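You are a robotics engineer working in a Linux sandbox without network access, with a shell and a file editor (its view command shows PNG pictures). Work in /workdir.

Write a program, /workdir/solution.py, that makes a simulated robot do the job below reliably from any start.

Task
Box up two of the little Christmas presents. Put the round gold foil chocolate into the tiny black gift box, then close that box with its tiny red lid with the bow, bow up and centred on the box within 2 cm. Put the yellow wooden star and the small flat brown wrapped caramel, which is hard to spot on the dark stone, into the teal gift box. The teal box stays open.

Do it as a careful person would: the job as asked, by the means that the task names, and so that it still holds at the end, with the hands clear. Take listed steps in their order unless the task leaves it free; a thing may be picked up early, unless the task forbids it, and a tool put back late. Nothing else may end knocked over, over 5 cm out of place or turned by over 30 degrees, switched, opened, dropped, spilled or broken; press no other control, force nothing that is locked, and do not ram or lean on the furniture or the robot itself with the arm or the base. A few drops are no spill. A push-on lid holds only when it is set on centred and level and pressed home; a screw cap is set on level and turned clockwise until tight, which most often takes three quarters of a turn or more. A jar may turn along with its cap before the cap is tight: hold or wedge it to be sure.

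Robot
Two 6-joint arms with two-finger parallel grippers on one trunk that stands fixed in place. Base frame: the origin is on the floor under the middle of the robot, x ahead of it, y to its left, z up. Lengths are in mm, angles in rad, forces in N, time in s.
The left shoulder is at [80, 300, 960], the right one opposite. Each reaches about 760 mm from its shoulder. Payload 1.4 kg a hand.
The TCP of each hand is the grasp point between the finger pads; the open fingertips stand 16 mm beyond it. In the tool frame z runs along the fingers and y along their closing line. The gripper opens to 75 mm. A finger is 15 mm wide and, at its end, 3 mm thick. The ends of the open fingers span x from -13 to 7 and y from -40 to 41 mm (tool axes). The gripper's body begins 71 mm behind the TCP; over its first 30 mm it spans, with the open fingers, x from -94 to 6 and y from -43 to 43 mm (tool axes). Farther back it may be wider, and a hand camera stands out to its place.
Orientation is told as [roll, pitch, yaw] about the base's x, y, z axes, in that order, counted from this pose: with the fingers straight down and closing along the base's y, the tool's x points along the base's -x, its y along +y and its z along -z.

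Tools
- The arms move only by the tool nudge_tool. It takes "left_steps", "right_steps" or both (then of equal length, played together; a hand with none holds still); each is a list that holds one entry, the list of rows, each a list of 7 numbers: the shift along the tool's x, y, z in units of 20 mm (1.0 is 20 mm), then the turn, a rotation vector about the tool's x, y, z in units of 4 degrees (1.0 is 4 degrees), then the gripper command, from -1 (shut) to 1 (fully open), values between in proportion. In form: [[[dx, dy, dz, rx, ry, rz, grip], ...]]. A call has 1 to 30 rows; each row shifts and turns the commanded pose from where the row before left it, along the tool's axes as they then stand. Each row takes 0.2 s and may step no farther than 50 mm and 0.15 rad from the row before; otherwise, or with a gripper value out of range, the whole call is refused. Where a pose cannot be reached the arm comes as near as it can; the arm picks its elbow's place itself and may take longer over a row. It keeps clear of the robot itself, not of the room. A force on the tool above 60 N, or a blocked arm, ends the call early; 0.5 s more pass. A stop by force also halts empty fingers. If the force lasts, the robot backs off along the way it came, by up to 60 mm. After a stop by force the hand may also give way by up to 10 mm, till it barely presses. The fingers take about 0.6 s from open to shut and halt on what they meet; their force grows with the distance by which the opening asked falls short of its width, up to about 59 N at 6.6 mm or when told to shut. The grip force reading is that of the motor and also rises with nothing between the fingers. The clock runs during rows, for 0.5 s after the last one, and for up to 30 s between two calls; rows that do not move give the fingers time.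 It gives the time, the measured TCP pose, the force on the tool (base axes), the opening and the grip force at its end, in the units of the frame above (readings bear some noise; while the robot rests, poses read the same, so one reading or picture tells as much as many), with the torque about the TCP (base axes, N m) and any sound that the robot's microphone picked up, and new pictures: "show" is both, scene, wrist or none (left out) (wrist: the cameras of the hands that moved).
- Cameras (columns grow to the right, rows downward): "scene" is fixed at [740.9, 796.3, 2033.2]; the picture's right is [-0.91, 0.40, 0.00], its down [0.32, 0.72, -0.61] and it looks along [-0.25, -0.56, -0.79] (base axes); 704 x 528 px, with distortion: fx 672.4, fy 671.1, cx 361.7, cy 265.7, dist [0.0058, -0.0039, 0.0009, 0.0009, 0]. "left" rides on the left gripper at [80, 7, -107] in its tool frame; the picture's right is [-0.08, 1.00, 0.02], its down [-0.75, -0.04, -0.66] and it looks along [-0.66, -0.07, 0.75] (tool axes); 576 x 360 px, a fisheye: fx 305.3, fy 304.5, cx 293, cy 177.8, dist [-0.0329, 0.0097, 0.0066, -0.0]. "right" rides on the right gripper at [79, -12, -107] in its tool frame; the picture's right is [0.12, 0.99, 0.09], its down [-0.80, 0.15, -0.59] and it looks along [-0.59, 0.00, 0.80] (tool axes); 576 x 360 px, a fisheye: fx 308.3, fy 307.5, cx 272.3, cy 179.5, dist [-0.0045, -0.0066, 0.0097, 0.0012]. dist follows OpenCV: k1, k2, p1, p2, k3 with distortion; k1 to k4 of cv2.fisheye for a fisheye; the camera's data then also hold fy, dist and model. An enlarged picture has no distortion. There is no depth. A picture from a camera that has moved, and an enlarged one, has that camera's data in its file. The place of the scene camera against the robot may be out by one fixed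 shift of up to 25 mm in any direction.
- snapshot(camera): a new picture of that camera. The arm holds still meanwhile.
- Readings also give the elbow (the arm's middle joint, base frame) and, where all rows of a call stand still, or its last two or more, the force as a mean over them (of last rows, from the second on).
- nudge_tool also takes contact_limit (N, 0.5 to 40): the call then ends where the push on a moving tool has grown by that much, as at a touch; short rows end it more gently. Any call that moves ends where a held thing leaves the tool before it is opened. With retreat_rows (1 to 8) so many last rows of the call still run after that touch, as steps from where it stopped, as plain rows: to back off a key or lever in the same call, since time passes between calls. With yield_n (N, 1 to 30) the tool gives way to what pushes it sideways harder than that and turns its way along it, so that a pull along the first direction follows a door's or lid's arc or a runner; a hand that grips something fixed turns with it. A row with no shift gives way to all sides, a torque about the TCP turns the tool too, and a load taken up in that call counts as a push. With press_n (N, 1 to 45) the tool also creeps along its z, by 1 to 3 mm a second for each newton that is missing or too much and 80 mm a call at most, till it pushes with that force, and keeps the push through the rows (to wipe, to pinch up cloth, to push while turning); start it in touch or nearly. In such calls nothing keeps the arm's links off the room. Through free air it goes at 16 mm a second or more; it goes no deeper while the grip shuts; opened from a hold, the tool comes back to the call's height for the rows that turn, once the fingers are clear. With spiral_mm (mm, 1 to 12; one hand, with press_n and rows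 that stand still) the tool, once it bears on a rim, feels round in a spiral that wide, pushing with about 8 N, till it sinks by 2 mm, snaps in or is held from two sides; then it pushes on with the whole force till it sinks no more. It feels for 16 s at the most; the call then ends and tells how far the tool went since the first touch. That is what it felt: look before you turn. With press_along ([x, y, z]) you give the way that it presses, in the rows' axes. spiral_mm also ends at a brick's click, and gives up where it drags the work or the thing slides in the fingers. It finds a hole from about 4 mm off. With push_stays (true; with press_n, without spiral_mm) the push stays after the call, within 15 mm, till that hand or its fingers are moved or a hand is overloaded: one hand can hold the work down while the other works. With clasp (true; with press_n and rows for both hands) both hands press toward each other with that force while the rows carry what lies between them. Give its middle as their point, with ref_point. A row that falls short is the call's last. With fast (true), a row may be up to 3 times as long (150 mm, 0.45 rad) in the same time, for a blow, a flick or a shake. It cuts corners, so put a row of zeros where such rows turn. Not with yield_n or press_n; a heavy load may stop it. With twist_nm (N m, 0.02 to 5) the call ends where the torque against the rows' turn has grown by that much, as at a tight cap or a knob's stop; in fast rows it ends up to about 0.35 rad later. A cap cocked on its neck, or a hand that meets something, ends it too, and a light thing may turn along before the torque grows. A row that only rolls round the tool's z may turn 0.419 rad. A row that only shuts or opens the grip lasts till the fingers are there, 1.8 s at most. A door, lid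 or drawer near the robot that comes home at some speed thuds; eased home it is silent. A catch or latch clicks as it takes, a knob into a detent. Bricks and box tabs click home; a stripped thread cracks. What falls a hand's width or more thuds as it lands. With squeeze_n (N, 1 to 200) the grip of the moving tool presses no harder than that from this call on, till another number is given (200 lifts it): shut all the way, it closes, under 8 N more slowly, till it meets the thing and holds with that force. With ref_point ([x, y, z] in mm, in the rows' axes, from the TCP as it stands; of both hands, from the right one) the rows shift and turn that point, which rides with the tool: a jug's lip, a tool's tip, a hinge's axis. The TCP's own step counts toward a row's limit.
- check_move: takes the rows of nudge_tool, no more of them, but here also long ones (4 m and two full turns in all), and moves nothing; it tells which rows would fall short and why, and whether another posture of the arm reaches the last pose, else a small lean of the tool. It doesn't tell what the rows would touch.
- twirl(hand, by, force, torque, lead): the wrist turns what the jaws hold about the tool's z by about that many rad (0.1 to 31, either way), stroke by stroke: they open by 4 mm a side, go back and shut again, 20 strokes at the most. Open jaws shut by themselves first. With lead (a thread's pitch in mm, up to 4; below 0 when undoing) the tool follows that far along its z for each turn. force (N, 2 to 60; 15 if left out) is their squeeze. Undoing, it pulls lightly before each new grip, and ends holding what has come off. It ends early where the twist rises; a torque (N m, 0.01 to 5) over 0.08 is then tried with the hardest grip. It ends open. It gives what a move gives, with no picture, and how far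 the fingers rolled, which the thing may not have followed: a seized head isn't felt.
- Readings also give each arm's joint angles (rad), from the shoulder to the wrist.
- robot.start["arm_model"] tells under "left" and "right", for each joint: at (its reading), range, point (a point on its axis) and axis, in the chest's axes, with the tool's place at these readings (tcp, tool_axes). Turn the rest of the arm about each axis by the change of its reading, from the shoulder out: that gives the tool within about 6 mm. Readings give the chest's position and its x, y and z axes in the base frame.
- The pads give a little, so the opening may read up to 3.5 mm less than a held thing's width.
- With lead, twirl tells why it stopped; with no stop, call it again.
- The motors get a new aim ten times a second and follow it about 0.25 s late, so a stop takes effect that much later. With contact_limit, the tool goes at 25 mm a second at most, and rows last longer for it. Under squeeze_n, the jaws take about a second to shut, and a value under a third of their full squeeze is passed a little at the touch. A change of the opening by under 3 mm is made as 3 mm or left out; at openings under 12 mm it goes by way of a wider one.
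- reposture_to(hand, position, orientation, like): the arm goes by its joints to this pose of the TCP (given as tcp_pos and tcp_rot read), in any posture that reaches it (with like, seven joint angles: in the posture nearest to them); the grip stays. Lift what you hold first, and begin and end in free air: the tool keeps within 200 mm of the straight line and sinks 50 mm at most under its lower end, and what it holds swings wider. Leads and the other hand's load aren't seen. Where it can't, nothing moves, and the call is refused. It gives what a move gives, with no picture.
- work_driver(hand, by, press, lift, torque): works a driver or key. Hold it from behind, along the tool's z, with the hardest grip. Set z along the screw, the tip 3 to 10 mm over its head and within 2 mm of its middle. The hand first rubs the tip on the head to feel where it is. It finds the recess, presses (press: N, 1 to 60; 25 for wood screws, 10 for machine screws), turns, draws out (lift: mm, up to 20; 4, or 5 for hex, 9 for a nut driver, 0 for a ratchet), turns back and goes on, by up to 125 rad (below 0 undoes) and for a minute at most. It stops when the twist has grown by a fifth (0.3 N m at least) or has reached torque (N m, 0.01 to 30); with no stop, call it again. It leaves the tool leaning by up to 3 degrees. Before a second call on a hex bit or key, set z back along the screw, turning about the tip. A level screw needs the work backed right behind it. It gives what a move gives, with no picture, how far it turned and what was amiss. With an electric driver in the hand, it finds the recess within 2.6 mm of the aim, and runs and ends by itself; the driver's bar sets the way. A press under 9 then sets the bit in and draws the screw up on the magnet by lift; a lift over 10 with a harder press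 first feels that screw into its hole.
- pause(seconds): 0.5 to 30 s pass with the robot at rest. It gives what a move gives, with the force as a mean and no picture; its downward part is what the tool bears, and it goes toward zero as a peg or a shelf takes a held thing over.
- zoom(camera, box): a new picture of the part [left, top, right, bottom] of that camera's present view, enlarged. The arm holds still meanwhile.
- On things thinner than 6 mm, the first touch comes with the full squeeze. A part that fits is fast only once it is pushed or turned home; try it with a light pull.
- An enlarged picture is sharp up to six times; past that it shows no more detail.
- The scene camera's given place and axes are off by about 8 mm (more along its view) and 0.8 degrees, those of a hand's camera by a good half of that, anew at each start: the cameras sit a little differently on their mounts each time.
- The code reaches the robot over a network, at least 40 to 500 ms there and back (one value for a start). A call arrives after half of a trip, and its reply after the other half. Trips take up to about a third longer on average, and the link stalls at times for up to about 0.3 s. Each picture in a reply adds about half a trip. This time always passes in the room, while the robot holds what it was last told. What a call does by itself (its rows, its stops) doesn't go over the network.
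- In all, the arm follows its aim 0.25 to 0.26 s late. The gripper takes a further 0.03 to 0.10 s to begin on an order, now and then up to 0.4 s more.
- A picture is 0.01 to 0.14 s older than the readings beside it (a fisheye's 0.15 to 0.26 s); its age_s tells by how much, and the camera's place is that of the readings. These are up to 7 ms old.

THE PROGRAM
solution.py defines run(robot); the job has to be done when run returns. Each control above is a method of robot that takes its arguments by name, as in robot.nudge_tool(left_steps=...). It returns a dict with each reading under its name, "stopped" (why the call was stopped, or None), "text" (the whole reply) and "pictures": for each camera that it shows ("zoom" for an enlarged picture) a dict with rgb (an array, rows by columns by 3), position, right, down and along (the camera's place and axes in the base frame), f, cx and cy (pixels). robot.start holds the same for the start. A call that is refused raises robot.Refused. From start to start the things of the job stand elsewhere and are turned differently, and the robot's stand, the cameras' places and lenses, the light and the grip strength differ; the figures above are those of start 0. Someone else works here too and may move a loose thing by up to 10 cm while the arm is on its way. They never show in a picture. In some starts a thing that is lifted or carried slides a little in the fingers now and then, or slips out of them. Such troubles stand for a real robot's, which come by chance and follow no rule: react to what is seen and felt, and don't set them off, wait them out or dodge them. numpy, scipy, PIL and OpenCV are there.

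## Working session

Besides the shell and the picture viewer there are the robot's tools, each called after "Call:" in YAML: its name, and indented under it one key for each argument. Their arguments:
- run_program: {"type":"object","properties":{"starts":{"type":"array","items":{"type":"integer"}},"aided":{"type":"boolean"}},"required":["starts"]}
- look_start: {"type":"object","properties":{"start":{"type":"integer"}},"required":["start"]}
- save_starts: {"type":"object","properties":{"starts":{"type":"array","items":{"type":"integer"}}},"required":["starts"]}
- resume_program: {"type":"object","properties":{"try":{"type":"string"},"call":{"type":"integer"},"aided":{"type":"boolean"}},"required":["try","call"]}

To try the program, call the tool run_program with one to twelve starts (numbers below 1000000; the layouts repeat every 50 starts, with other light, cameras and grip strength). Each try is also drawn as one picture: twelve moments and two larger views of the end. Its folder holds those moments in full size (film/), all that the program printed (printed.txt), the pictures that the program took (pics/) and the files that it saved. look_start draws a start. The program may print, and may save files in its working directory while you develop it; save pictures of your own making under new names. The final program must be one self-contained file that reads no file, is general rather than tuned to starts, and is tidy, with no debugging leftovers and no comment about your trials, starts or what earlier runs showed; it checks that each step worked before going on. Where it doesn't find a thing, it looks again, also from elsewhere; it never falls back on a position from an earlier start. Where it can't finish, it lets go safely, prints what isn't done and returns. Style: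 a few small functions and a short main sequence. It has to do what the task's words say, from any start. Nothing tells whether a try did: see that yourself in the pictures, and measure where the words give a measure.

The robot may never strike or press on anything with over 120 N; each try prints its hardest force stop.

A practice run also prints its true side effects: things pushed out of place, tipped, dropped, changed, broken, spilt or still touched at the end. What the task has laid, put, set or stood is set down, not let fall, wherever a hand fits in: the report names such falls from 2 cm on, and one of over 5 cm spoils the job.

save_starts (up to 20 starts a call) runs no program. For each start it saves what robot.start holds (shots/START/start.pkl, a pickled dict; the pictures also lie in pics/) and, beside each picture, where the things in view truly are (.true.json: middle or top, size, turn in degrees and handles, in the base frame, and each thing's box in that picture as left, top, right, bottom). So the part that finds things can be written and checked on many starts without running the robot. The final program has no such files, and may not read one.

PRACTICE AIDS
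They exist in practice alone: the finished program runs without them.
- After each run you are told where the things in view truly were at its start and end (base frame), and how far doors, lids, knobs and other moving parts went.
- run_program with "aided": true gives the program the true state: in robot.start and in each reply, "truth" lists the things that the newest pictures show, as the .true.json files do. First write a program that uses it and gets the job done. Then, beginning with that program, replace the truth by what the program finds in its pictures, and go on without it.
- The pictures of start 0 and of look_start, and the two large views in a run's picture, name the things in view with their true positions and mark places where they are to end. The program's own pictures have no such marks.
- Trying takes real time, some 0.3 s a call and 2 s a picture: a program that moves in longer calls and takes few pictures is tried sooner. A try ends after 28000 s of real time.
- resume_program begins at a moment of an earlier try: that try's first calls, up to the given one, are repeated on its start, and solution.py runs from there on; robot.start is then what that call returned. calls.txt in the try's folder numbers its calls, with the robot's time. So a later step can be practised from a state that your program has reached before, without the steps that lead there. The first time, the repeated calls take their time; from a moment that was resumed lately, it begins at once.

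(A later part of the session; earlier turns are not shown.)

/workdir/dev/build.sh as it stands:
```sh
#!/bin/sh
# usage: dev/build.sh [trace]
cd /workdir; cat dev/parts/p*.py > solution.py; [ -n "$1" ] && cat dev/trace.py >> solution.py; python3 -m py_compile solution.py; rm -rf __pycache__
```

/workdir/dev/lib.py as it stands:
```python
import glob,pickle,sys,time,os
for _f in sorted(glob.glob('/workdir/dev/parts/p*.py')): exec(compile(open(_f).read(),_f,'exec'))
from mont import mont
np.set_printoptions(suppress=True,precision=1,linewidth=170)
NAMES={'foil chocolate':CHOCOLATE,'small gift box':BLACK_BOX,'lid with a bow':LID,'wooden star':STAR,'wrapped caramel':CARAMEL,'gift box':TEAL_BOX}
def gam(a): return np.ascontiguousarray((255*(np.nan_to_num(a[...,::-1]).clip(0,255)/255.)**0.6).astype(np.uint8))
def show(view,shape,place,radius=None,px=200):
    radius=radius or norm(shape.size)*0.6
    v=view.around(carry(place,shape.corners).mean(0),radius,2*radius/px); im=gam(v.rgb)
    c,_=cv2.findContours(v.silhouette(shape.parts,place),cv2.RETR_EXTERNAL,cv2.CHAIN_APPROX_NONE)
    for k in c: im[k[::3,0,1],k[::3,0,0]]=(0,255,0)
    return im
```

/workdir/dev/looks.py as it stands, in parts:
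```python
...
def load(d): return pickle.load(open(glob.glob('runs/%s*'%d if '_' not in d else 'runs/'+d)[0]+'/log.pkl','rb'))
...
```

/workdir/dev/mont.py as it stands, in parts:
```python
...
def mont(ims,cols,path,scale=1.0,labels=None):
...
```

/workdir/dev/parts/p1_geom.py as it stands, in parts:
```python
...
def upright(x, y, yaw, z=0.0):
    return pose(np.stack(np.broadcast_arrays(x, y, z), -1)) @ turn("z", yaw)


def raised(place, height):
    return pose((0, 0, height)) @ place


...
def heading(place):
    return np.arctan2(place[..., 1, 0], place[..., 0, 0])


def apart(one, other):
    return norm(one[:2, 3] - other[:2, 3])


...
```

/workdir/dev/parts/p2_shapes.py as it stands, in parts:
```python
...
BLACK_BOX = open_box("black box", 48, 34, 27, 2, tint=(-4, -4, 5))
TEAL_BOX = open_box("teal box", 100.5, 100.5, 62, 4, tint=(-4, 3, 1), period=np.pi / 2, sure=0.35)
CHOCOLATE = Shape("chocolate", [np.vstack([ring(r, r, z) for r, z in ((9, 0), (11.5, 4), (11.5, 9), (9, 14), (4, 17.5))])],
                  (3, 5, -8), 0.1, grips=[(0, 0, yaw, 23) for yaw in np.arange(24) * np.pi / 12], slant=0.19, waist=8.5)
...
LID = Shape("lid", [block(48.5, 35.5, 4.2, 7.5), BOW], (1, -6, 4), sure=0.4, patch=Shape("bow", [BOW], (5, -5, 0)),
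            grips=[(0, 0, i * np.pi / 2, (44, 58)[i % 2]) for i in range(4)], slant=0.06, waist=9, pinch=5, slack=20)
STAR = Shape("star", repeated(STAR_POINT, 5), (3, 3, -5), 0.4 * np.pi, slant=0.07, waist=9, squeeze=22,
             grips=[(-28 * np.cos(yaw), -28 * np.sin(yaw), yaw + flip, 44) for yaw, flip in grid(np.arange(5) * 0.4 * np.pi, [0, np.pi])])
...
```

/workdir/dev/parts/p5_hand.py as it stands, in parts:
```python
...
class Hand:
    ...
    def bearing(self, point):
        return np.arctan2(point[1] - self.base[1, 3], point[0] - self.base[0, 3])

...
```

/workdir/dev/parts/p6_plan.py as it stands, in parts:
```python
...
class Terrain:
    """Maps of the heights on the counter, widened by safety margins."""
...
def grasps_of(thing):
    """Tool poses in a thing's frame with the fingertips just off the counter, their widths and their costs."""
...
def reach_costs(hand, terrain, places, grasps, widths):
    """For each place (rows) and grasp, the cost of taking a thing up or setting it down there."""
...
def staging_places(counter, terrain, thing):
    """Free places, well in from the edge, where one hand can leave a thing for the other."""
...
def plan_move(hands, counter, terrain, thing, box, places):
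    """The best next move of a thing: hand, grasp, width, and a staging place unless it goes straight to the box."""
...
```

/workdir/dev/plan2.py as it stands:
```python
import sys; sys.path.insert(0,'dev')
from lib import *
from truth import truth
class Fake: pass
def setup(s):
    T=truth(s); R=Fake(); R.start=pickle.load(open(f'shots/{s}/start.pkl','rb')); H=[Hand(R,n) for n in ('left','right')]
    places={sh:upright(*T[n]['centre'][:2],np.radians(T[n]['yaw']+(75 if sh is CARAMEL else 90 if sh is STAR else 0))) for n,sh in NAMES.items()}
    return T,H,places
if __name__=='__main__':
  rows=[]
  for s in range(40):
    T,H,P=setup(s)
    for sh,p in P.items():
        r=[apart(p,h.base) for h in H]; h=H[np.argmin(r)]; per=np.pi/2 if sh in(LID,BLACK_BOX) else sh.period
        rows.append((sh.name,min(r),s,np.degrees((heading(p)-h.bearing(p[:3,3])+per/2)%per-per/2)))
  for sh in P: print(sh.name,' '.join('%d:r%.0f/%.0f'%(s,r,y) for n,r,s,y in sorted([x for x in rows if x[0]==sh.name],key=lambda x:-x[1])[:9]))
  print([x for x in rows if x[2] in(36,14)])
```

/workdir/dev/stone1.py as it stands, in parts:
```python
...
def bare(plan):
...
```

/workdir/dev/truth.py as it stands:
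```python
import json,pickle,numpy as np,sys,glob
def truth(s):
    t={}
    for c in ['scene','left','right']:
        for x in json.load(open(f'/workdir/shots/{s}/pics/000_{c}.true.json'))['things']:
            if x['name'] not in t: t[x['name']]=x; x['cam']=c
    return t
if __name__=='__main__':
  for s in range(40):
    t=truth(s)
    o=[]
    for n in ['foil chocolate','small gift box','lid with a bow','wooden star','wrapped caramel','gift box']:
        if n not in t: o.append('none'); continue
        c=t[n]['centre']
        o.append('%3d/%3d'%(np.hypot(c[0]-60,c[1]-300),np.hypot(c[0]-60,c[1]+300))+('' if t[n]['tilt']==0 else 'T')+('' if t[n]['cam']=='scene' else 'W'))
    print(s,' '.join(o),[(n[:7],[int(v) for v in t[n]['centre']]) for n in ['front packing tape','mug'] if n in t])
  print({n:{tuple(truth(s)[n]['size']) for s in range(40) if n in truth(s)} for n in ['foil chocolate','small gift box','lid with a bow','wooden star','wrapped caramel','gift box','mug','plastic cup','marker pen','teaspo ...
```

```bash
cd /workdir && cat > /tmp/c.py <<'E'
import sys; sys.path.insert(0,'dev')
from plan2 import *
s=int(sys.argv[1]); T,H,places=setup(s); thing,box=STAR,TEAL_BOX
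print({k:v['centre'] for k,v in T.items() if 'centre' in v})
C=Fake(); C.bare=np.zeros((1320,630),np.uint8); C.bare[:,int(min(p[0,3] for p in places.values())-40-280):]=1
places[LID]=raised(places[BLACK_BOX],27); places[CHOCOLATE]=places[BLACK_BOX]
cl=np.zeros((1320,630),np.float32)
if 'front packing tape' in T: c=T['front packing tape']['centre']; cl[:int(c[1]+660+115),int(c[0]-280):]=170
if 'mug' in T: c=T['mug']['centre']; cv2.circle(cl,(int(c[0]-280),int(c[1]+660)),50,100,-1)
terrain=lambda thing,box=None:Terrain(cl,{k:v for k,v in places.items() if k is not thing},box)
grasps, widths, awkward = grasps_of(thing)
stages = staging_places(C, terrain(thing), thing); print(np.unique(stages[:,:2,3],axis=0))
on_counter = np.concatenate([[places[thing]], stages])
reach = np.array([reach_costs(hand, terrain(thing), on_counter, grasps, widths) for hand in H])
print(reach.min(2))
print(plan_move(H,C,terrain,thing,box,places))
E
python3 /tmp/c.py 26; python3 dev/plan1.py 26
```

```text
{'foil chocolate': [652.0, -132.0, 912.0], 'small gift box': [654.0, -66.0, 917.0], 'lid with a bow': [547.0, 390.0, 913.0], 'wooden star': [748.0, -356.0, 911.0], 'gift box': [684.0, 154.0, 934.0], 'wrapped caramel': [559.0, 178.0, 913.0], 'mug': [786.0, 406.0, 953.0], 'box lid': [699.0, -621.0, 924.0]}
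[[570. -20.]
 [580.  20.]
 [600.  50.]]
[[inf  0.  0.  0.  0.  0.  0.  0.  0.  0.  0.  0.  0.  0.  0.  0.  0.  0.  0.  0.  0.  0.]
 [ 0.  0.  0.  0.  0.  0.  0.  0.  0.  0.  0.  0.  0.  0.  0.  0.  0.  0.  0.  0.  0.  0.]]
26 | r lean 52 sl  0 f13 c3.7 | l lean 54 sl  0 f 0 c6.7 | NONE | l lean 50 sl  0 f31 c12.0 7sTraceback (most recent call last):
  File "/tmp/c.py", line 16, in <module>
    print(plan_move(H,C,terrain,thing,box,places))
          ~~~~~~~~~^^^^^^^^^^^^^^^^^^^^^^^^^^^^^^
  File "/workdir/dev/parts/p6_plan.py", line 121, in plan_move
    raise Setback(f"no hand can bring the {thing.name} to the {box.name}")
lib.Setback: no hand can bring the star to the teal box
```

View /workdir/shots/26/pics/000_scene.png

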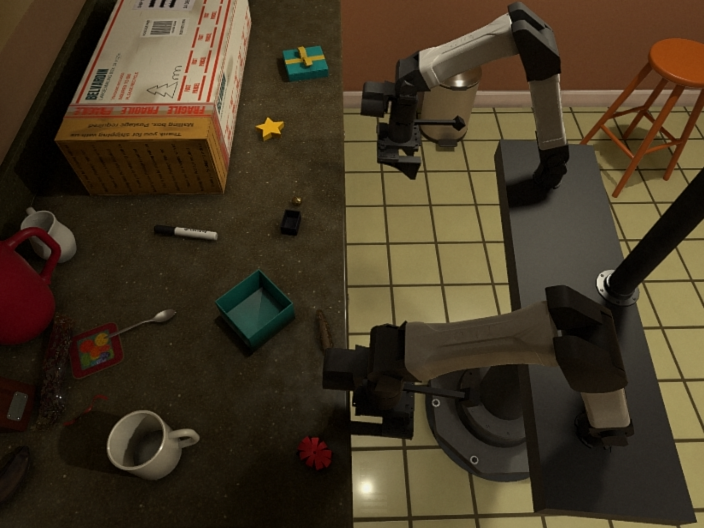

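```bash
cd /workdir && python3 - <<'E'
import sys; sys.path.insert(0,'dev'); from ed import ed
ed('p6','def staging_places(counter, terrain, thing):\n    """Free places, well in from the edge, where one hand can leave a thing for the other."""',
 'def staging_places(hand, counter, terrain, thing, origin):\n    """Free places, well in from the edge, where a hand can leave a thing for the other."""',
 '    return np.array([upright(*spot, yaw) for spot in chosen for yaw in np.arange(0, thing.period, 0.2)])',
 '    yaws = heading(origin) - hand.bearing(origin[:3, 3]) + np.arange(-thing.period / 2, thing.period / 2, 0.2)\n    return np.array([upright(*spot, hand.bearing(spot) + yaw) for spot in chosen for yaw in yaws])',
 '    stages = staging_places(counter, terrain(thing), thing)',
 '    nearest = min(hands, key=lambda hand: apart(hand.base, places[thing]))\n    stages = staging_places(nearest, counter, terrain(thing), thing, places[thing])')
ed('p7','staging_places(self.counter, terrain, thing)','staging_places(hand, self.counter, terrain, thing, origin)')
E
dev/build.sh t; python3 dev/plan1.py 26 14 5
```

```text
26 | r lean 52 sl  0 f13 c3.7 | l(lean 35 sl  0)>r lean 54 sl  0 f 0 c0.0 | r(lean 52 sl  0)>l lean 40 sl  0 f19 c4.8 | l lean 52 sl  0 f16 c2.1 10s
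14 | r lean 35 sl  0 f16 c2.4 | r(lean 45 sl -3)>r lean 27 sl  0 f 0 c0.0 | l lean 27 sl  0 f14 c2.5 | r(lean 45 sl  0)>l lean 40 sl  0 f 8 c1.0 10s
 5 | r lean 54 sl-10 f14 c3.8 | l(lean 20 sl  0)>r lean 52 sl  0 f 0 c2.5 | r(lean 45 sl  0)>l lean 35 sl  4 f20 c7.6 | l lean 27 sl  0 f17 c5.9 9s
```

Call:
run_program:
  starts: [5,13,12,14,15,17,20,21,23,24,25,26]
  aided: true

```text
start 5: the program ran to its end; ended at 410 s after 302 calls; force stops 0; side effects: none; picture: runs/027_start5/film.png
truly, at the start (base frame, mm): foil chocolate middle [685.0, -152.0, 921.0], turned -40.0 degrees; small gift box middle [713.0, -365.0, 926.0], turned -33.0 degrees; lid with a bow middle [507.0, 252.0, 922.0], turned -118.0 degrees; wooden star middle [559.0, -246.0, 921.0], turned 46.0 degrees; gift box middle [713.0, 144.0, 944.0], turned 4.0 degrees; wrapped caramel middle [518.0, 8.0, 922.0], turned -142.0 degrees; front packing tape middle [773.0, -361.0, 998.0], turned -85.0 degrees; marker pen middle [814.0, -159.0, 921.0], turned -95.0 degrees; top kitchen chest drawer middle [759.0, -64.0, 781.0], slid to 0.0 (shut 0.0, open 585.0)
truly, at the end (base frame, mm): foil chocolate middle [719.0, -367.0, 925.0], turned -25.0 degrees; small gift box middle [715.0, -362.0, 926.0], turned -42.0 degrees; lid with a bow middle [715.0, -363.0, 947.0], turned 138.0 degrees; wooden star middle [712.0, 134.0, 925.0], turned 146.0 degrees; gift box middle [714.0, 144.0, 944.0], turned 4.0 degrees; wrapped caramel middle [715.0, 161.0, 942.0], turned -99.0 degrees
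truly, parts that move: top kitchen chest drawer slides from 0 (shut) to 585 (open) mm: 0 at the start, 0 to 0 on the way, 0 at the end; second kitchen chest drawer slides from 0 (shut) to 585 (open) mm: 0 at the start, 0 to 0 on the way, 0 at the end
                                                                                                                                                                                                                                                                                                                                                                                                                                                                                                                                                                                                                                                                                                                                                                                                                                                                                                                                                                                                                                                                                                                                                                                                                                                                                                                                                                                                                                                                                                                                                                                                                                                                                                                                                                                                                                                                                                                                                                                                                                                                                                                                                                                                                                    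                                                                                                                                                                                                                                                                                                                                              real 599 s cpu 66

start 13: the program ran to its end; ended at 355 s after 269 calls; force stops 0; side effects: none; picture: runs/027_start13/film.png
truly, at the start (base frame, mm): foil chocolate middle [555.0, -206.0, 919.0], turned 67.0 degrees; small gift box middle [657.0, -79.0, 923.0], turned -124.0 degrees; lid with a bow middle [519.0, -402.0, 920.0], turned 146.0 degrees; wooden star middle [547.0, 307.0, 918.0], turned -6.0 degrees; gift box middle [702.0, 64.0, 941.0], turned -2.0 degrees; wrapped caramel middle [533.0, -57.0, 919.0], turned -19.0 degrees; front packing tape middle [739.0, -322.0, 995.0], turned -90.0 degrees; box lid middle [539.0, -692.0, 931.0], turned -95.0 degrees; marker pen middle [798.0, -124.0, 919.0], turned -100.0 degrees
truly, at the end (base frame, mm): foil chocolate middle [660.0, -78.0, 923.0], turned 115.0 degrees; small gift box middle [657.0, -79.0, 923.0], turned -124.0 degrees; lid with a bow middle [657.0, -79.0, 944.0], turned -124.0 degrees; wooden star middle [705.0, 60.0, 922.0], turned -5.0 degrees; gift box middle [702.0, 64.0, 941.0], turned -2.0 degrees; wrapped caramel middle [701.0, 57.0, 939.0], turned -91.0 degrees; box lid middle [539.0, -692.0, 931.0], turned -95.0 degrees
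truly, parts that move: top kitchen chest drawer slides from 0 (shut) to 585 (open) mm: 0 at the start, 0 to 0 on the way, 0 at the end; second kitchen chest drawer slides from 0 (shut) to 585 (open) mm: 0 at the start, 0 to 0 on the way, 0 at the end
                                                                                                                                                                                                                                                                                                                                                                                                                                                                                                                                                                                                                                                                                                                                                                                                                                                                                                                                                                                                                                                                                                                                                                                                                                                                                                                                                                                                                                                                                                                                                                                                                                                                                                                                                                                                                                                                                                                                                                                                                                                                                                                                                                                                                                    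                                                                                                                                                                                                                                                                                                                                              real 490 s cpu 59

start 12: the program ran to its end; ended at 281 s after 212 calls; force stops 0; side effects: none; picture: runs/027_start12/film.png
truly, at the start (base frame, mm): foil chocolate middle [532.0, -98.0, 927.0], turned -41.0 degrees; small gift box middle [442.0, -182.0, 932.0], turned -146.0 degrees; lid with a bow middle [580.0, -349.0, 928.0], turned -81.0 degrees; wooden star middle [426.0, 303.0, 926.0], turned 135.0 degrees; gift box middle [597.0, 100.0, 949.0], turned 14.0 degrees; wrapped caramel middle [440.0, 144.0, 928.0], turned 60.0 degrees; front packing tape middle [660.0, -292.0, 1003.0], turned -89.0 degrees; mug middle [717.0, 344.0, 967.0], turned -158.0 degrees; box lid middle [518.0, -688.0, 939.0], turned -66.0 degrees; marker pen middle [713.0, -93.0, 927.0], turned -99.0 degrees
truly, at the end (base frame, mm): foil chocolate middle [444.0, -183.0, 931.0], turned -94.0 degrees; small gift box middle [442.0, -182.0, 932.0], turned -147.0 degrees; lid with a bow middle [442.0, -183.0, 955.0], turned 33.0 degrees; wooden star middle [592.0, 105.0, 930.0], turned 52.0 degrees; gift box middle [596.0, 100.0, 949.0], turned 14.0 degrees; wrapped caramel middle [593.0, 98.0, 948.0], turned 79.0 degrees; box lid middle [518.0, -688.0, 939.0], turned -66.0 degrees
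truly, parts that move: top kitchen chest drawer slides from 0 (shut) to 585 (open) mm: 0 at the start, 0 to 0 on the way, 0 at the end; second kitchen chest drawer slides from 0 (shut) to 585 (open) mm: 0 at the start, 0 to 0 on the way, 0 at the end
                                                                                                                                                                                                                                                                                                                                                                                                                                                                                                                                                                                                                                                                                                                                                                                                                                                                                                                                                                                                                                                                                                                                                                                                                                                                                                                                                                                                                                                                                                                                                                                                                                                                                                                                                                                                                                                                                                                                                                                                                                                                                                                                                                                                                                    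                                                                                                                                                                                                                                                                                                                                              real 418 s cpu 55

start 14: the program ran to its end; ended at 408 s after 313 calls; force stops 0; side effects: none; picture: runs/027_start14/film.png
truly, at the start (base frame, mm): foil chocolate middle [579.0, -162.0, 910.0], turned 95.0 degrees; small gift box middle [571.0, -349.0, 915.0], turned 177.0 degrees; lid with a bow middle [710.0, -285.0, 911.0], turned -79.0 degrees; wooden star middle [558.0, 305.0, 909.0], turned 95.0 degrees; gift box middle [612.0, 148.0, 932.0], turned -32.0 degrees; wrapped caramel middle [527.0, 6.0, 911.0], turned -14.0 degrees; front packing tape middle [767.0, -348.0, 986.0], turned -90.0 degrees; mug middle [792.0, 329.0, 950.0], turned -69.0 degrees; marker pen middle [825.0, -150.0, 910.0], turned -100.0 degrees
truly, at the end (base frame, mm): foil chocolate middle [573.0, -350.0, 914.0], turned -1.0 degrees; small gift box middle [571.0, -349.0, 915.0], turned 177.0 degrees; lid with a bow middle [571.0, -349.0, 936.0], turned -3.0 degrees; wooden star middle [612.0, 147.0, 913.0], turned 82.0 degrees; gift box middle [612.0, 148.0, 932.0], turned -32.0 degrees; wrapped caramel middle [616.0, 149.0, 931.0], turned -60.0 degrees
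truly, parts that move: top kitchen chest drawer slides from 0 (shut) to 585 (open) mm: 0 at the start, 0 to 0 on the way, 0 at the end; second kitchen chest drawer slides from 0 (shut) to 585 (open) mm: 0 at the start, 0 to 0 on the way, 0 at the end
                                                                                                                                                                                                                                                                                                                                                                                                                                                                                                                                                                                                                                                                                                                                                                                                                                                                                                                                                                                                                                                                                                                                                                                                                                                                                                                                                                                                                                                                                                                                                                                                                                                                                                                                                                                                                                                                                                                                                                                                                                                                                                                                                                                                                                    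                                                                                                                                                                                                                                                                                                                                              real 599 s cpu 68

start 15: the program ran to its end; ended at 612 s after 416 calls; force stops 0; side effects: none; picture: runs/027_start15/film.png
truly, at the start (base frame, mm): foil chocolate middle [425.0, 28.0, 926.0], turned -58.0 degrees; small gift box middle [618.0, -302.0, 931.0], turned -118.0 degrees; lid with a bow middle [586.0, -82.0, 927.0], turned 143.0 degrees; wooden star middle [519.0, 422.0, 925.0], turned -72.0 degrees; gift box middle [602.0, 165.0, 948.0], turned 0.0 degrees; wrapped caramel middle [477.0, 96.0, 927.0], turned -138.0 degrees; front packing tape middle [690.0, -227.0, 1002.0], turned -83.0 degrees; box lid middle [629.0, -556.0, 938.0], turned -111.0 degrees
truly, at the end (base frame, mm): foil chocolate middle [614.0, -305.0, 930.0], turned -80.0 degrees; small gift box middle [613.0, -302.0, 931.0], turned -111.0 degrees; lid with a bow middle [607.0, -302.0, 954.0], turned 67.0 degrees; wooden star middle [606.0, 168.0, 929.0], turned -59.0 degrees; gift box middle [602.0, 165.0, 948.0], turned 0.0 degrees; wrapped caramel middle [602.0, 169.0, 947.0], turned -121.0 degrees; box lid middle [629.0, -556.0, 938.0], turned -111.0 degrees
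truly, parts that move: top kitchen chest drawer slides from 0 (shut) to 585 (open) mm: 0 at the start, 0 to 0 on the way, 0 at the end; second kitchen chest drawer slides from 0 (shut) to 585 (open) mm: 0 at the start, 0 to 0 on the way, 0 at the end; filter tap handle turns from 0 (shut) to 90 (open) degrees: -0 at the start, -0 to -0 on the way, -0 at the end
                                                                                                                                                                                                                                                                                                                                                                                                                                                                                                                                                                                                                                                                                                                                                                                                                                                                                                                                                                                                                                                                                                                                                                                                                                                                                                                                                                                                                                                                                                                                                                                                                                                                                                                                                                                                                                                                                                                                                                                                                                                                                                                   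                                                                                                                                                                                                  #44 the chocolate is not where it was; #165 the lid is nowhere to be seen; #193 the lid is nowhere to be seen; #216 the lid is not where it was; #247 the lid is nowhere to be seen; #276 the lid has left the fingers; #311 the lid has left the fingers;  real 777 s cpu 114

start 17: the program ran to its end; ended at 458 s after 350 calls; force stops 0; side effects: none; picture: runs/027_start17/film.png
truly, at the start (base frame, mm): foil chocolate middle [587.0, -144.0, 919.0], turned -49.0 degrees; small gift box middle [479.0, -389.0, 924.0], turned -130.0 degrees; lid with a bow middle [413.0, 328.0, 920.0], turned -63.0 degrees; wooden star middle [401.0, -53.0, 918.0], turned 109.0 degrees; gift box middle [589.0, 223.0, 941.0], turned -158.0 degrees; wrapped caramel middle [403.0, 238.0, 920.0], turned 86.0 degrees; front packing tape middle [630.0, -270.0, 995.0], turned -88.0 degrees; box lid middle [489.0, -658.0, 931.0], turned -127.0 degrees; marker pen middle [682.0, -70.0, 919.0], turned -98.0 degrees; mug middle [653.0, 403.0, 959.0], turned -144.0 degrees
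truly, at the end (base frame, mm): foil chocolate middle [412.0, -327.0, 923.0], turned -66.0 degrees; small gift box middle [411.0, -329.0, 924.0], turned -135.0 degrees; lid with a bow middle [414.0, -329.0, 947.0], turned -135.0 degrees; wooden star middle [586.0, 222.0, 922.0], turned 107.0 degrees; gift box middle [589.0, 223.0, 941.0], turned -158.0 degrees; wrapped caramel middle [584.0, 226.0, 940.0], turned 84.0 degrees; box lid middle [489.0, -658.0, 931.0], turned -127.0 degrees
truly, parts that move: top kitchen chest drawer slides from 0 (shut) to 585 (open) mm: 0 at the start, 0 to 0 on the way, 0 at the end; second kitchen chest drawer slides from 0 (shut) to 585 (open) mm: 0 at the start, 0 to 0 on the way, 0 at the end
                                                                                                                                                                                                                                                                                                                                                                                                                                                                                                                                                                                                                                                                                                                                                                                                                                                                                                                                                                                                                                                                                                                                                                                                                                                                                                                                                                                                                                                                                                                                                                                                                                                                                                                    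                                                                                                                                                                                                                                                                                                                                                                                                                                                                                                                                                                                                                                                                                                                                                                                                                      #65 the black box is not where it was;  real 645 s cpu 73

start 20: the program ran to its end; ended at 447 s after 279 calls; force stops 0; side effects: none; picture: runs/027_start20/film.png
truly, at the start (base frame, mm): foil chocolate middle [496.0, -60.0, 925.0], turned -135.0 degrees; small gift box middle [535.0, -9.0, 930.0], turned -25.0 degrees; lid with a bow middle [593.0, -253.0, 926.0], turned -25.0 degrees; wooden star middle [475.0, 308.0, 924.0], turned -132.0 degrees; gift box middle [615.0, 156.0, 947.0], turned -16.0 degrees; wrapped caramel middle [467.0, 49.0, 926.0], turned 157.0 degrees; front packing tape middle [632.0, -336.0, 1001.0], turned -96.0 degrees; mug middle [717.0, 262.0, 965.0], turned -87.0 degrees; marker pen middle [713.0, -146.0, 925.0], turned -106.0 degrees; box lid middle [409.0, -658.0, 937.0], turned -108.0 degrees; top kitchen chest drawer middle [677.0, -42.0, 784.0], slid to 0.0 (shut 0.0, open 585.0)
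truly, at the end (base frame, mm): foil chocolate middle [536.0, -7.0, 929.0], turned -167.0 degrees; small gift box middle [535.0, -9.0, 930.0], turned -26.0 degrees; lid with a bow middle [535.0, -9.0, 951.0], turned -26.0 degrees; wooden star middle [615.0, 151.0, 928.0], turned 157.0 degrees; gift box middle [615.0, 156.0, 947.0], turned -16.0 degrees; wrapped caramel middle [621.0, 166.0, 946.0], turned -59.0 degrees; box lid middle [409.0, -658.0, 937.0], turned -108.0 degrees
truly, parts that move: top kitchen chest drawer slides from 0 (shut) to 585 (open) mm: 0 at the start, 0 to 0 on the way, 0 at the end; second kitchen chest drawer slides from 0 (shut) to 585 (open) mm: 0 at the start, 0 to 0 on the way, 0 at the end
                                                                                                                                                                                                                                                                                                                                                                                                                                                                                                                                                                                                                                                                                                                                                                                                                                                                                                                                                                                                                                                                                                                                                                                                                                                                                                                                                                                                                                                                                                                                                                                                                                                                                                                           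                                                                                                                                                                                                                                                                                                                                                                                                                                                                                                                                                                                                                                                                                                                                                                        #49 the chocolate is not where it was; #216 the caramel has left the fingers;  real 581 s cpu 72

start 21: the program ran to its end; ended at 387 s after 277 calls; force stops 0; side effects: none; picture: runs/027_start21/film.png
truly, at the start (base frame, mm): foil chocolate middle [418.0, -279.0, 926.0], turned -92.0 degrees; small gift box middle [616.0, -271.0, 931.0], turned -145.0 degrees; lid with a bow middle [422.0, 237.0, 927.0], turned 16.0 degrees; wooden star middle [489.0, -317.0, 925.0], turned 34.0 degrees; gift box middle [588.0, 35.0, 948.0], turned -10.0 degrees; wrapped caramel middle [451.0, -31.0, 927.0], turned 141.0 degrees; box lid middle [532.0, -750.0, 938.0], turned -60.0 degrees; front packing tape middle [667.0, -405.0, 1002.0], turned -86.0 degrees
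truly, at the end (base frame, mm): foil chocolate middle [618.0, -271.0, 930.0], turned -143.0 degrees; small gift box middle [618.0, -273.0, 931.0], turned -141.0 degrees; lid with a bow middle [618.0, -273.0, 954.0], turned -142.0 degrees; wooden star middle [587.0, 21.0, 929.0], turned 140.0 degrees; gift box middle [588.0, 33.0, 948.0], turned -11.0 degrees; wrapped caramel middle [589.0, 31.0, 947.0], turned 144.0 degrees; box lid middle [532.0, -750.0, 938.0], turned -60.0 degrees
truly, parts that move: top kitchen chest drawer slides from 0 (shut) to 585 (open) mm: 0 at the start, 0 to 0 on the way, 0 at the end; second kitchen chest drawer slides from 0 (shut) to 585 (open) mm: 0 at the start, 0 to 0 on the way, 0 at the end
                                                                                                                                                                                                                                                                                                                                                                                                                                                                                                                                                                                                                                                                                                                                                                                                                                                                                                                                                                                                                                                                                                                                                                                                                                                                                                                                                                                                                                                                                                                                                                                                                                                                                                                       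                                                                                                                                                                                                                                                                                                                                                                                                                                                                                                                                                                                                                                                                                                                                                                                                                                                           real 558 s cpu 66

start 23: the program ran to its end; ended at 464 s after 337 calls; force stops 0; side effects: none; picture: runs/027_start23/film.png
truly, at the start (base frame, mm): foil chocolate middle [428.0, -356.0, 927.0], turned 114.0 degrees; small gift box middle [645.0, -123.0, 931.0], turned 60.0 degrees; lid with a bow middle [556.0, 314.0, 928.0], turned -86.0 degrees; wooden star middle [510.0, -355.0, 926.0], turned 95.0 degrees; gift box middle [668.0, 110.0, 949.0], turned 92.0 degrees; wrapped caramel middle [614.0, -26.0, 927.0], turned 5.0 degrees; box lid middle [487.0, -781.0, 939.0], turned -37.0 degrees; mug middle [707.0, 257.0, 967.0], turned -101.0 degrees; front packing tape middle [638.0, -398.0, 1003.0], turned -96.0 degrees
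truly, at the end (base frame, mm): small gift box middle [646.0, -123.0, 931.0], turned 60.0 degrees; lid with a bow middle [646.0, -123.0, 952.0], turned -120.0 degrees; wooden star middle [664.0, 106.0, 930.0], turned 132.0 degrees; gift box middle [668.0, 110.0, 949.0], turned 92.0 degrees; wrapped caramel middle [668.0, 109.0, 947.0], turned 86.0 degrees; box lid middle [487.0, -781.0, 939.0], turned -37.0 degrees
truly, parts that move: top kitchen chest drawer slides from 0 (shut) to 585 (open) mm: 0 at the start, 0 to 0 on the way, 0 at the end; second kitchen chest drawer slides from 0 (shut) to 585 (open) mm: 0 at the start, 0 to 0 on the way, 0 at the end
                                                                                                                                                                                                                                                                                                                                                                                                                                                                                                                                                                                                                                                                                                                                                                                                                                                                                                                                                                                                                                                                                                                                                                                                                                                                                                                                                                                                                                                                                                                                                                                                                                                                                                                                                                                             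                                                                                                                                                                                                                                                                                                                                                                                                                                                                                                                                                                                                                                                                                                                                                                                     real 655 s cpu 85

start 24: the program ran to its end; ended at 135 s after 105 calls; force stops 0; side effects: none; picture: runs/027_start24/film.png
truly, at the start (base frame, mm): foil chocolate middle [545.0, -106.0, 920.0], turned -178.0 degrees; small gift box middle [425.0, -55.0, 925.0], turned 128.0 degrees; lid with a bow middle [437.0, -447.0, 921.0], turned 142.0 degrees; wooden star middle [534.0, 289.0, 919.0], turned -158.0 degrees; gift box middle [458.0, 165.0, 942.0], turned 40.0 degrees; wrapped caramel middle [610.0, 16.0, 921.0], turned 132.0 degrees; front packing tape middle [600.0, -384.0, 996.0], turned -95.0 degrees; mug middle [662.0, 263.0, 960.0], turned -157.0 degrees; box lid middle [433.0, -794.0, 932.0], turned -141.0 degrees
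truly, at the end (base frame, mm): foil chocolate middle [544.0, -107.0, 920.0], turned -178.0 degrees; small gift box middle [425.0, -55.0, 925.0], turned 128.0 degrees; lid with a bow middle [386.0, -489.0, 921.0], turned 141.0 degrees; wooden star middle [534.0, 289.0, 919.0], turned -158.0 degrees; gift box middle [458.0, 165.0, 942.0], turned 40.0 degrees; wrapped caramel middle [610.0, 16.0, 921.0], turned 132.0 degrees; box lid middle [433.0, -794.0, 932.0], turned -141.0 degrees; front packing tape middle [600.0, -384.0, 996.0], turned -95.0 degrees
truly, parts that move: top kitchen chest drawer slides from 0 (shut) to 585 (open) mm: 0 at the start, 0 to 0 on the way, 0 at the end; second kitchen chest drawer slides from 0 (shut) to 585 (open) mm: 0 at the start, 0 to 0 on the way, 0 at the end
                                                                                                                                                                                                                                                                                                                                                                                                                                                                                                                                                                                                                                                                                                                                                                                                                                                                                                                                                                                                                                                                                                                                                                                                                                                                                                                                                                                                                                                                                                                                                                                                                                               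                                                                                                                                                                                                                                                                                                                                                                                                                                                                                                                                                                                                                                                                                                                                                                                                                                                                                           #67 the black box is not where it was;  real 259 s cpu 29

start 25: the program ran to its end; ended at 352 s after 279 calls; force stops 0; side effects: none; picture: runs/027_start25/film.png
truly, at the start (base frame, mm): foil chocolate middle [581.0, 32.0, 917.0], turned 140.0 degrees; small gift box middle [516.0, -203.0, 922.0], turned -10.0 degrees; lid with a bow middle [462.0, -353.0, 918.0], turned -103.0 degrees; wooden star middle [494.0, 428.0, 917.0], turned 40.0 degrees; gift box middle [464.0, 257.0, 940.0], turned 61.0 degrees; wrapped caramel middle [473.0, 111.0, 918.0], turned 169.0 degrees; front packing tape middle [681.0, -255.0, 994.0], turned -84.0 degrees; mug middle [608.0, 372.0, 958.0], turned -101.0 degrees
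truly, at the end (base frame, mm): foil chocolate middle [515.0, -204.0, 921.0], turned -171.0 degrees; small gift box middle [516.0, -203.0, 922.0], turned -10.0 degrees; lid with a bow middle [517.0, -203.0, 943.0], turned 170.0 degrees; wooden star middle [464.0, 261.0, 921.0], turned -46.0 degrees; gift box middle [464.0, 257.0, 940.0], turned 61.0 degrees; wrapped caramel middle [462.0, 256.0, 938.0], turned 122.0 degrees; box lid middle [567.0, -678.0, 930.0], turned -61.0 degrees; mug middle [608.0, 372.0, 958.0], turned -101.0 degrees
truly, parts that move: top kitchen chest drawer slides from 0 (shut) to 585 (open) mm: 0 at the start, 0 to 0 on the way, 0 at the end; second kitchen chest drawer slides from 0 (shut) to 585 (open) mm: 0 at the start, 0 to 0 on the way, 0 at the end
                                                                                                                                                                                                                                                                                                                                                                                                                                                                                                                                                                                                                                                                                                                                                                                                                                                                                                                                                                                                                                                                                                                                                                                                                                                                                                                                                                                                                                                                                                                                                                                                                                                              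                                                                                                                                                                                                                                                                                                                                                                                                                                                                                                                                                                                                                                                                                                                                                                                                                                                                            #58 the black box is not where it was;  real 532 s cpu 72

start 26: the program ran to its end; ended at 1077 s after 732 calls; force stops 0; side effects: none; picture: runs/027_start26/film.png
truly, at the start (base frame, mm): foil chocolate middle [652.0, -132.0, 912.0], turned -23.0 degrees; small gift box middle [654.0, -66.0, 917.0], turned 86.0 degrees; lid with a bow middle [547.0, 390.0, 913.0], turned -30.0 degrees; wooden star middle [748.0, -356.0, 911.0], turned 127.0 degrees; gift box middle [684.0, 154.0, 934.0], turned -42.0 degrees; wrapped caramel middle [559.0, 178.0, 913.0], turned -146.0 degrees; mug middle [786.0, 406.0, 953.0], turned -163.0 degrees; box lid middle [699.0, -621.0, 924.0], turned -72.0 degrees
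truly, at the end (base frame, mm): foil chocolate middle [652.0, -132.0, 912.0], turned -23.0 degrees; small gift box middle [654.0, -66.0, 917.0], turned 86.0 degrees; lid with a bow middle [547.0, 390.0, 913.0], turned -30.0 degrees; wooden star middle [748.0, -356.0, 911.0], turned 127.0 degrees; gift box middle [684.0, 154.0, 934.0], turned -42.0 degrees; wrapped caramel middle [559.0, 178.0, 913.0], turned -146.0 degrees
truly, parts that move: top kitchen chest drawer slides from 0 (shut) to 585 (open) mm: 0 at the start, 0 to 0 on the way, 0 at the end
                                                                                                                                                                                                                                                                                                                                                                                                                                                                                                                                                                                                                                                                                                                                                                                                                                                                                                                                                                                                                                                                                                                                                                                                                                                                                                                                                                                                                                                                                                                                                                                                                                                                                                             #55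 the fingers do not feel the chocolate; #78 the chocolate is not where it was; #112 the fingers do not feel the chocolate; #140 the fingers do not feel the chocolate; #170 the fingers do not feel the chocolate; #199 the fingers do not feel the chocolate; #228 the fingers do not feel the chocolate; #263 the right hand does not line up; #298 the right hand does not line up; #333 the right hand does not line up; #368 the right hand does not line up; #403 the right hand does not line up; #438 the right hand does not line up; #473 the right hand does not line up; #508 the right hand does not line up; #543 the right hand does not line up; #578 the right hand does not line up; #613 the right hand does not line up; #648 the right hand does not line up; #683 the right hand does not line up; #718 the right hand does not line up;  real 1300 s cpu 275
```

```bash
cd /workdir; grep -c "Not done" runs/027_*/printed.txt | tr '\n' ' '; echo; cut -c1-230 runs/027_start24/printed.txt | grep -v "^ *$" | grep -v "area " | head -90
```

```text
runs/027_start12/printed.txt:0 runs/027_start13/printed.txt:0 runs/027_start14/printed.txt:0 runs/027_start15/printed.txt:2 runs/027_start17/printed.txt:0 runs/027_start20/printed.txt:0 runs/027_start21/printed.txt:0 runs/027_start23/printed.txt:0 runs/027_start24/printed.txt:0 runs/027_start25/printed.txt:0 runs/027_start26/printed.txt:4 runs/027_start5/printed.txt:0 
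mount left [ 3.8  3.3 -3.3]
mount right [-1.6 -0.6  1.9]
located [('l', 97), ('l', 72), ('l', 131), ('r', 159), ('r', 170), ('r', 146)]
located [('l', 94), ('l', 70), ('l', 132), ('r', 160), ('r', 169), ('r', 146)]
located [('l', 94), ('l', 70), ('l', 132), ('r', 160), ('r', 169), ('r', 144)]
    oversize ((left . [458.1 382.6 121.3 y-169 t18]) (left . [480.9 209.1 116.6 y167 t22]) (left . [460.9 39.9 120.1 y117 t30]) (right . [463.2 -383.7 112.1 y166 t15]) (right . [480.6 -218.4 115.8 y-170 t19])) -> 1.02
#29 take_stock .
    search teal box (([465.4 161.7 0.0 y41 t0] 0.556) ([465.5 161.7 0.0 y41 t0] 0.556))
    search star (([539.2 288.2 0.0 y4 t0] 0.772) ([656.2 -321.4 0.0 y18 t0] 0.265))
    search lid (([447.5 -446.5 0.0 y144 t0] 0.67) ([447.6 -446.5 0.0 y143 t0] 0.669))
    search black box (([435.7 -56.4 0.0 y128 t0] 0.76) ([435.8 -56.3 0.0 y128 t0] 0.757))
    search chocolate (([553.1 -107.4 0.0 y9 t0] 0.676) ([648.1 29.2 0.0 y13 t0] 0.34))
    search caramel (([619.0 16.7 0.0 y27 t0] 0.542) ([665.4 -317.2 0.0 y177 t0] 0.407))
  stock teal box[465.4 161.7 0.0 y41 t0] star[539.2 288.2 0.0 y4 t0] lid[447.5 -446.5 0.0 y144 t0] black box[435.7 -56.4 0.0 y128 t0] chocolate[553.1 -107.4 0.0 y9 t0] caramel[619.0 16.7 0.0 y27 t0]
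    plan_move (left right) . . chocolate black box . -> (right [-3.9 -1.0 20.3 y-165 t20] 23 None)
#40 pick . right chocolate [-3.9 -1.0 20.3 y-165 t20] 23
      look8 [547.3 -110.8 76.1 y-157 t26] reg 108 [ 0.6  0.4 -2.4]
    confirm chocolate 0.488 wrist 0.61
      look9 [553.0 -109.0 60.4 y-157 t25] reg 97 [-0.1 -0.2  0.3]
      look10 [551.6 -109.5 45.9 y-156 t23] reg 87 [ 0.5 -0.1 -0.4]
    confirm chocolate 0.487 wrist 0.58
#49 touch_down . right [549.5 -109.1 20.3 y-156 t20]
      look11 [549.5 -108.1 21.3 y-156 t20] reg 71 [0.1 0.9 0.6]
    grip 0.0 -> gap 21.9 force 8.8 [551.5 -107.6 20.0 y-156 t20]
      look12 [551.4 -108.1 50.6 y-156 t24] reg 87 [-0.  -1.  -0.9]
#57 seat . right black box
    best_seat . right black box -> [-0.0 0.0 10.8 y-105 t0]
      look13 [434.3 -61.9 82.1 y-143 t27] reg 86 [ 0.8 -1.   0.1]
    confirm black box 0.393 wrist 0.54
    best_seat . right black box -> [-0.0 0.0 10.8 y-105 t0]
      look14 [433.2 -59.3 79.9 y-142 t27] reg 79 [ 0.1 -0.   0.8]
      look15 [432.9 -57.9 63.8 y-141 t25] reg 81 [-0.2  0.4 -0.6]
      look16 [431.5 -59.2 57.8 y-141 t24] reg 75 [-0.1  0.   0.2]
SETBACK #67 the black box is not where it was
    confirm black box 0.275 wrist 0.62
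Setback: the black box is not where it was
#67 recover .
#67 set_aside . right
    search black box (([448.4 97.2 0.0 y130 t0] 0.534) ([439.3 -177.4 0.0 y147 t0] 0.413))
#78 stage . right [553.2 -107.4 0.0 y9 t0]
      look17 [548.9 -105.3 64.8 y-156 t26] reg 98 [-0.9  2.  -0.7]
      look18 [549.4 -107.9 42.9 y-156 t23] reg 89 [ 0.1  0.1 -0. ]
      look19 [550.1 -108.4 36.6 y-156 t22] reg 86 [-0.1  0.1 -0. ]
#84 touch_down . right [549.9 -108.9 21.3 y-156 t20]
#87 release . right 15 45
    grip 36.9 -> gap 36.7 force 0.1 [549.1 -109.7 19.2 y-156 t20]
    grip 51.7 -> gap 51.8 force 0.1 [549.6 -108.9 52.2 y-156 t24]
#94 take_stock .
    search teal box (([465.2 161.5 0.0 y41 t0] 0.556) ([466.1 162.1 0.0 y40 t0] 0.534))
    search star (([539.0 288.2 0.0 y4 t0] 0.773) ([656.3 -320.9 0.0 y18 t0] 0.251))
    search lid (([396.7 -488.6 0.0 y143 t0] 0.683) ([852.3 83.2 0.0 y6 t0] 0.344))
    search chocolate (([552.8 -108.5 0.0 y3 t0] 0.685) ([627.0 -314.8 0.0 y6 t0] 0.37))
    search caramel (([617.0 15.7 0.0 y28 t0] 0.545) ([665.4 -316.8 0.0 y179 t0] 0.422))
  stock teal box[465.2 161.5 0.0 y41 t0] star[539.1 288.2 0.0 y4 t0] lid[396.7 -488.6 0.0 y143 t0] black box[448.4 97.2 0.0 y130 t0] chocolate[552.8 -108.5 0.0 y23 t0] caramel[618.6 17.4 0.0 y25 t0]
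Traceback (most recent call last):
  File "solution.py", line 1295, in run
    try: _run(_Spy(robot))
         ~~~~^^^^^^^^^^^^^
  File "solution.py", line 1186, in run
    bench.pack(CHOCOLATE)
    ~~~~~~~~~~^^^^^^^^^^^
  File "solution.py", line 1178, in pack
    if not self.attempt(self.move, thing):
           ~~~~~~~~~~~~^^^^^^^^^^^^^^^^^^
  File "solution.py", line 1167, in attempt
    step(*arguments)
    ~~~~^^^^^^^^^^^^
  File "solution.py", line 1132, in move
    hand, grasp, width, stage = plan_move(self.hands, self.counter, self.terrain, thing, box, self.places)
                                ~~~~~~~~~^^^^^^^^^^^^^^^^^^^^^^^^^^^^^^^^^^^^^^^^^^^^^^^^^^^^^^^^^^^^^^^^^
  File "solution.py", line 1214, in g
    r = f(*a, **k)
  File "solution.py", line 836, in plan_move
    seat = np.array([seat_costs(hand, at_box, thing, seats_for(hand, at_box, thing, box, places[box]), grasps, widths)[0].min(0)
                     ~~~~~~~~~~^^^^^^^^^^^^^^^^^^^^^^^^^^^^^^^^^^^^^^^^^^^^^^^^^^^^^^^^^^^^^^^^^^^^^^^^^^^^^^^^^^^^^^^
  File "solution.py", line 808, in seat_costs
    costs[costs > costs.min(0) + 3] = np.inf
                  ~~~~~~~~~^^^
ValueError: zero-size array to reduction operation minimum which has no identity
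CRASH
```

```bash
cd /workdir && cut -c1-230 runs/027_start26/printed.txt | grep -v "^ *$" | grep -v "area " | head -40; cat dev/scene.py
```

```text
mount left [ 2.5 -2.2  3.5]
mount right [ 5.8 -0.  -1.8]
located [('l', 59), ('l', 75), ('l', 31), ('r', 14), ('r', 18), ('r', 17)]
located [('l', 57), ('l', 76), ('l', 36), ('r', 14)]
located [('l', 55), ('l', 75), ('l', 36)]
    oversize ((left . [444.0 380.1 124.6 y-169 t16]) (left . [462.2 209.4 125.0 y167 t21]) (left . [442.7 38.5 124.2 y118 t29])) -> 0.996
#29 take_stock .
    search teal box (([690.2 147.1 0.0 y48 t0] 0.638) ([690.3 147.0 0.0 y48 t0] 0.638))
    search star (([755.3 -370.4 0.0 y-0 t0] 0.801) ([765.6 -358.4 0.0 y37 t0] 0.305))
    search lid (([551.6 391.9 0.0 y151 t0] 0.669) ([559.2 393.2 0.0 y40 t0] 0.303))
    search black box (([658.8 -76.0 0.0 y85 t0] 0.823) ([703.8 205.1 0.0 y139 t0] 0.464))
    search chocolate (([654.5 -142.3 0.0 y10 t0] 0.735) ([572.3 138.6 0.0 y0 t0] 0.398))
    search caramel (([560.1 173.9 0.0 y106 t0] 0.563) ([736.2 187.1 0.0 y139 t0] 0.477))
  stock teal box[690.3 147.0 0.0 y48 t0] star[755.3 -370.4 0.0 y-0 t0] lid[551.6 391.9 0.0 y151 t0] black box[658.8 -76.0 0.0 y85 t0] chocolate[654.5 -142.3 0.0 y10 t0] caramel[560.1 173.9 0.0 y106 t0]
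    plan_move (left right) . . chocolate black box . -> (right [-0.7 2.5 19.9 y105 t10] 23 None)
#38 pick . right chocolate [-0.7 2.5 19.9 y105 t10] 23
      look8 [682.5 -138.0 78.2 y114 t14] reg NONE
    confirm chocolate 0.893 wrist 0.03
      look9 [671.3 -138.9 56.4 y115 t12] reg NONE
      look10 [664.7 -139.6 40.6 y115 t11] reg NONE
      look11 [665.9 -139.3 41.2 y115 t11] reg NONE
    search chocolate (([667.0 -141.9 0.0 y7 t0] 0.363))
    confirm chocolate None wrist 0.13
#49 touch_down . right [653.6 -139.8 19.9 y115 t10]
      look12 [652.2 -140.1 19.1 y115 t10] reg NONE
    grip 0.0 -> gap 0.0 force 11.2 [651.7 -140.2 18.9 y115 t10]
SETBACK #55 the fingers do not feel the chocolate
Setback: the fingers do not feel the chocolate
#55 recover .
    grip 15.0 -> gap 14.8 force 0.1 [652.6 -140.1 19.2 y115 t10]
#60 take_stock .
    search teal box (([690.1 147.1 0.0 y48 t0] 0.641) ([690.2 147.2 0.0 y48 t0] 0.64))
    search star (([755.2 -370.3 0.0 y-0 t0] 0.803) ([764.2 -358.5 0.0 y40 t0] 0.281))
    search lid (([551.8 392.3 0.0 y151 t0] 0.676) ([551.7 392.2 0.0 y-29 t0] 0.675))
    search black box (([658.8 -76.1 0.0 y85 t0] 0.821) ([705.9 204.1 0.0 y140 t0] 0.468))
    search chocolate (([654.8 -142.2 0.0 y8 t0] 0.741) ([572.1 138.2 0.0 y6 t0] 0.364))
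    search caramel (([560.1 173.7 0.0 y107 t0] 0.57) ([736.0 187.1 0.0 y140 t0] 0.42))
  stock teal box[690.1 147.1 0.0 y48 t0] star[755.2 -370.3 0.0 y-0 t0] lid[551.8 392.3 0.0 y151 t0] black box[658.8 -76.1 0.0 y85 t0] chocolate[654.8 -142.2 0.0 y8 t0] caramel[560.1 173.6 0.0 y106 t0]
    plan_move (left right) . . chocolate black box . -> (right [-0.7 2.5 19.9 y105 t10] 23 None)
#69 pick . right chocolate [-0.7 2.5 19.9 y105 t10] 23
import sys; sys.path.insert(0,'dev')
from cmp import *
def scene(L,k):
    S=L['scenes'][k]; return View(cv2.imdecode(S['jpg'],1),S['lens'],S['place']),{BY[n]:p for n,p in S['places'].items()}
def counter(v):
    C=Counter.__new__(Counter); C.adopt(v); return C
if __name__=='__main__':
  ims=[]
  for a in sys.argv[1:]:
    r,k=a.split(':'); v,P=scene(load(r),int(k)); C=counter(v); im=gam(v.from_above(MAP_CORNER,MAP_SIZE,1)); cl=C.clutter(P)
    im[cv2.morphologyEx(C.bare,cv2.MORPH_GRADIENT,disc(1))>0]=(0,255,0)
    for h,c in ((10,(255,0,0)),(50,(0,255,255)),(120,(0,0,255))): im[cv2.morphologyEx(np.uint8(cl>h),cv2.MORPH_GRADIENT,disc(1))>0]=c
    for s,p in P.items(): cv2.circle(im,(p[:2,3]-MAP_CORNER).astype(int),6,(255,0,255),-1)
    ims.append(cv2.resize(np.rot90(im,-1),None,fx=.6,fy=.6,interpolation=cv2.INTER_AREA))
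  mont(ims,2,'view/a.png')
```

```bash
cd /workdir && cat dev/cmp.py | head -20; cat > /tmp/d.py <<'E'
import sys; sys.path.insert(0,'dev')
from scene import *
L=load('027_start26')
ims=[gam(cv2.imdecode(L['looks'][i]['jpg'],1)) for i in (3,6,7,9)]
print([cv2.imdecode(L['looks'][i]['jpg'],1)[50:250,100:450].mean((0,1)) for i in (2,3,4,5,6,7,9)])
mont(ims,2,'view/a.png')
E
python3 /tmp/d.py
```

```text
import sys; sys.path.insert(0,'dev')
from looks import *
# per look with a load: believed load place vs truth (map frame from a fit of the first survey to the truth)
INV={s.name:n for n,s in NAMES.items()}
def frame(L):
    P=L['scenes'][0]['places']; A=[];B=[]
    for n in ('teal box','black box','chocolate','lid'):
        t=next((l['truth'][INV[n]] for l in L['looks'] if INV[n] in l['truth']),None)
        if t and n in P: A.append(P[n][:2,3]); B.append(t['centre'][:2])
    z=next(l['truth']['small gift box']['centre'][2] for l in L['looks'] if 'small gift box' in l['truth'])-13.5
    M,_=cv2.estimateAffinePartial2D(np.float32(B),np.float32(A),ransacReprojThreshold=5)
    return lambda c:np.r_[M@np.r_[c[:2],1],c[2]-z]
if __name__=='__main__':
  L=load(sys.argv[1]); F=frame(L); n=sys.argv[2]
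  for i,l in enumerate(L['looks']):
    if (l['load']==n or any(k['load']==n for k in L['looks'][max(i-2,0):i+2])) and INV[n] in l['truth']:
        t=l['truth'][INV[n]]; p=l['place']@l['hold'] if l['load'] else l['places'][n]; c=carry(p,[[0,0,BY[n].size[2]/2]])[0]
        b=l['truth'].get('small gift box')
        print(i,l['tag'][:5],'gap %.0f'%l['gap'],c,'err',F(t['centre'])-c,'yaw %.0f %.0f tilt %d'%(np.degrees(heading(p)),t['yaw'],t['tilt']),*(['box',F(b['centre'])[:2]-l['places']['black box'][:2,3],b['yaw']] if b and n in('lid','chocolate') else []))
[array([66.7, 51.3, 30.3]), array([62.5, 50.1, 30.4]), array([95.8, 79. , 50.3]), array([145. , 122.3,  80.6]), array([101.5,  84.3,  55.5]), array([57.3, 46. , 28.3]), array([50.7, 33.7, 18.9])]
```

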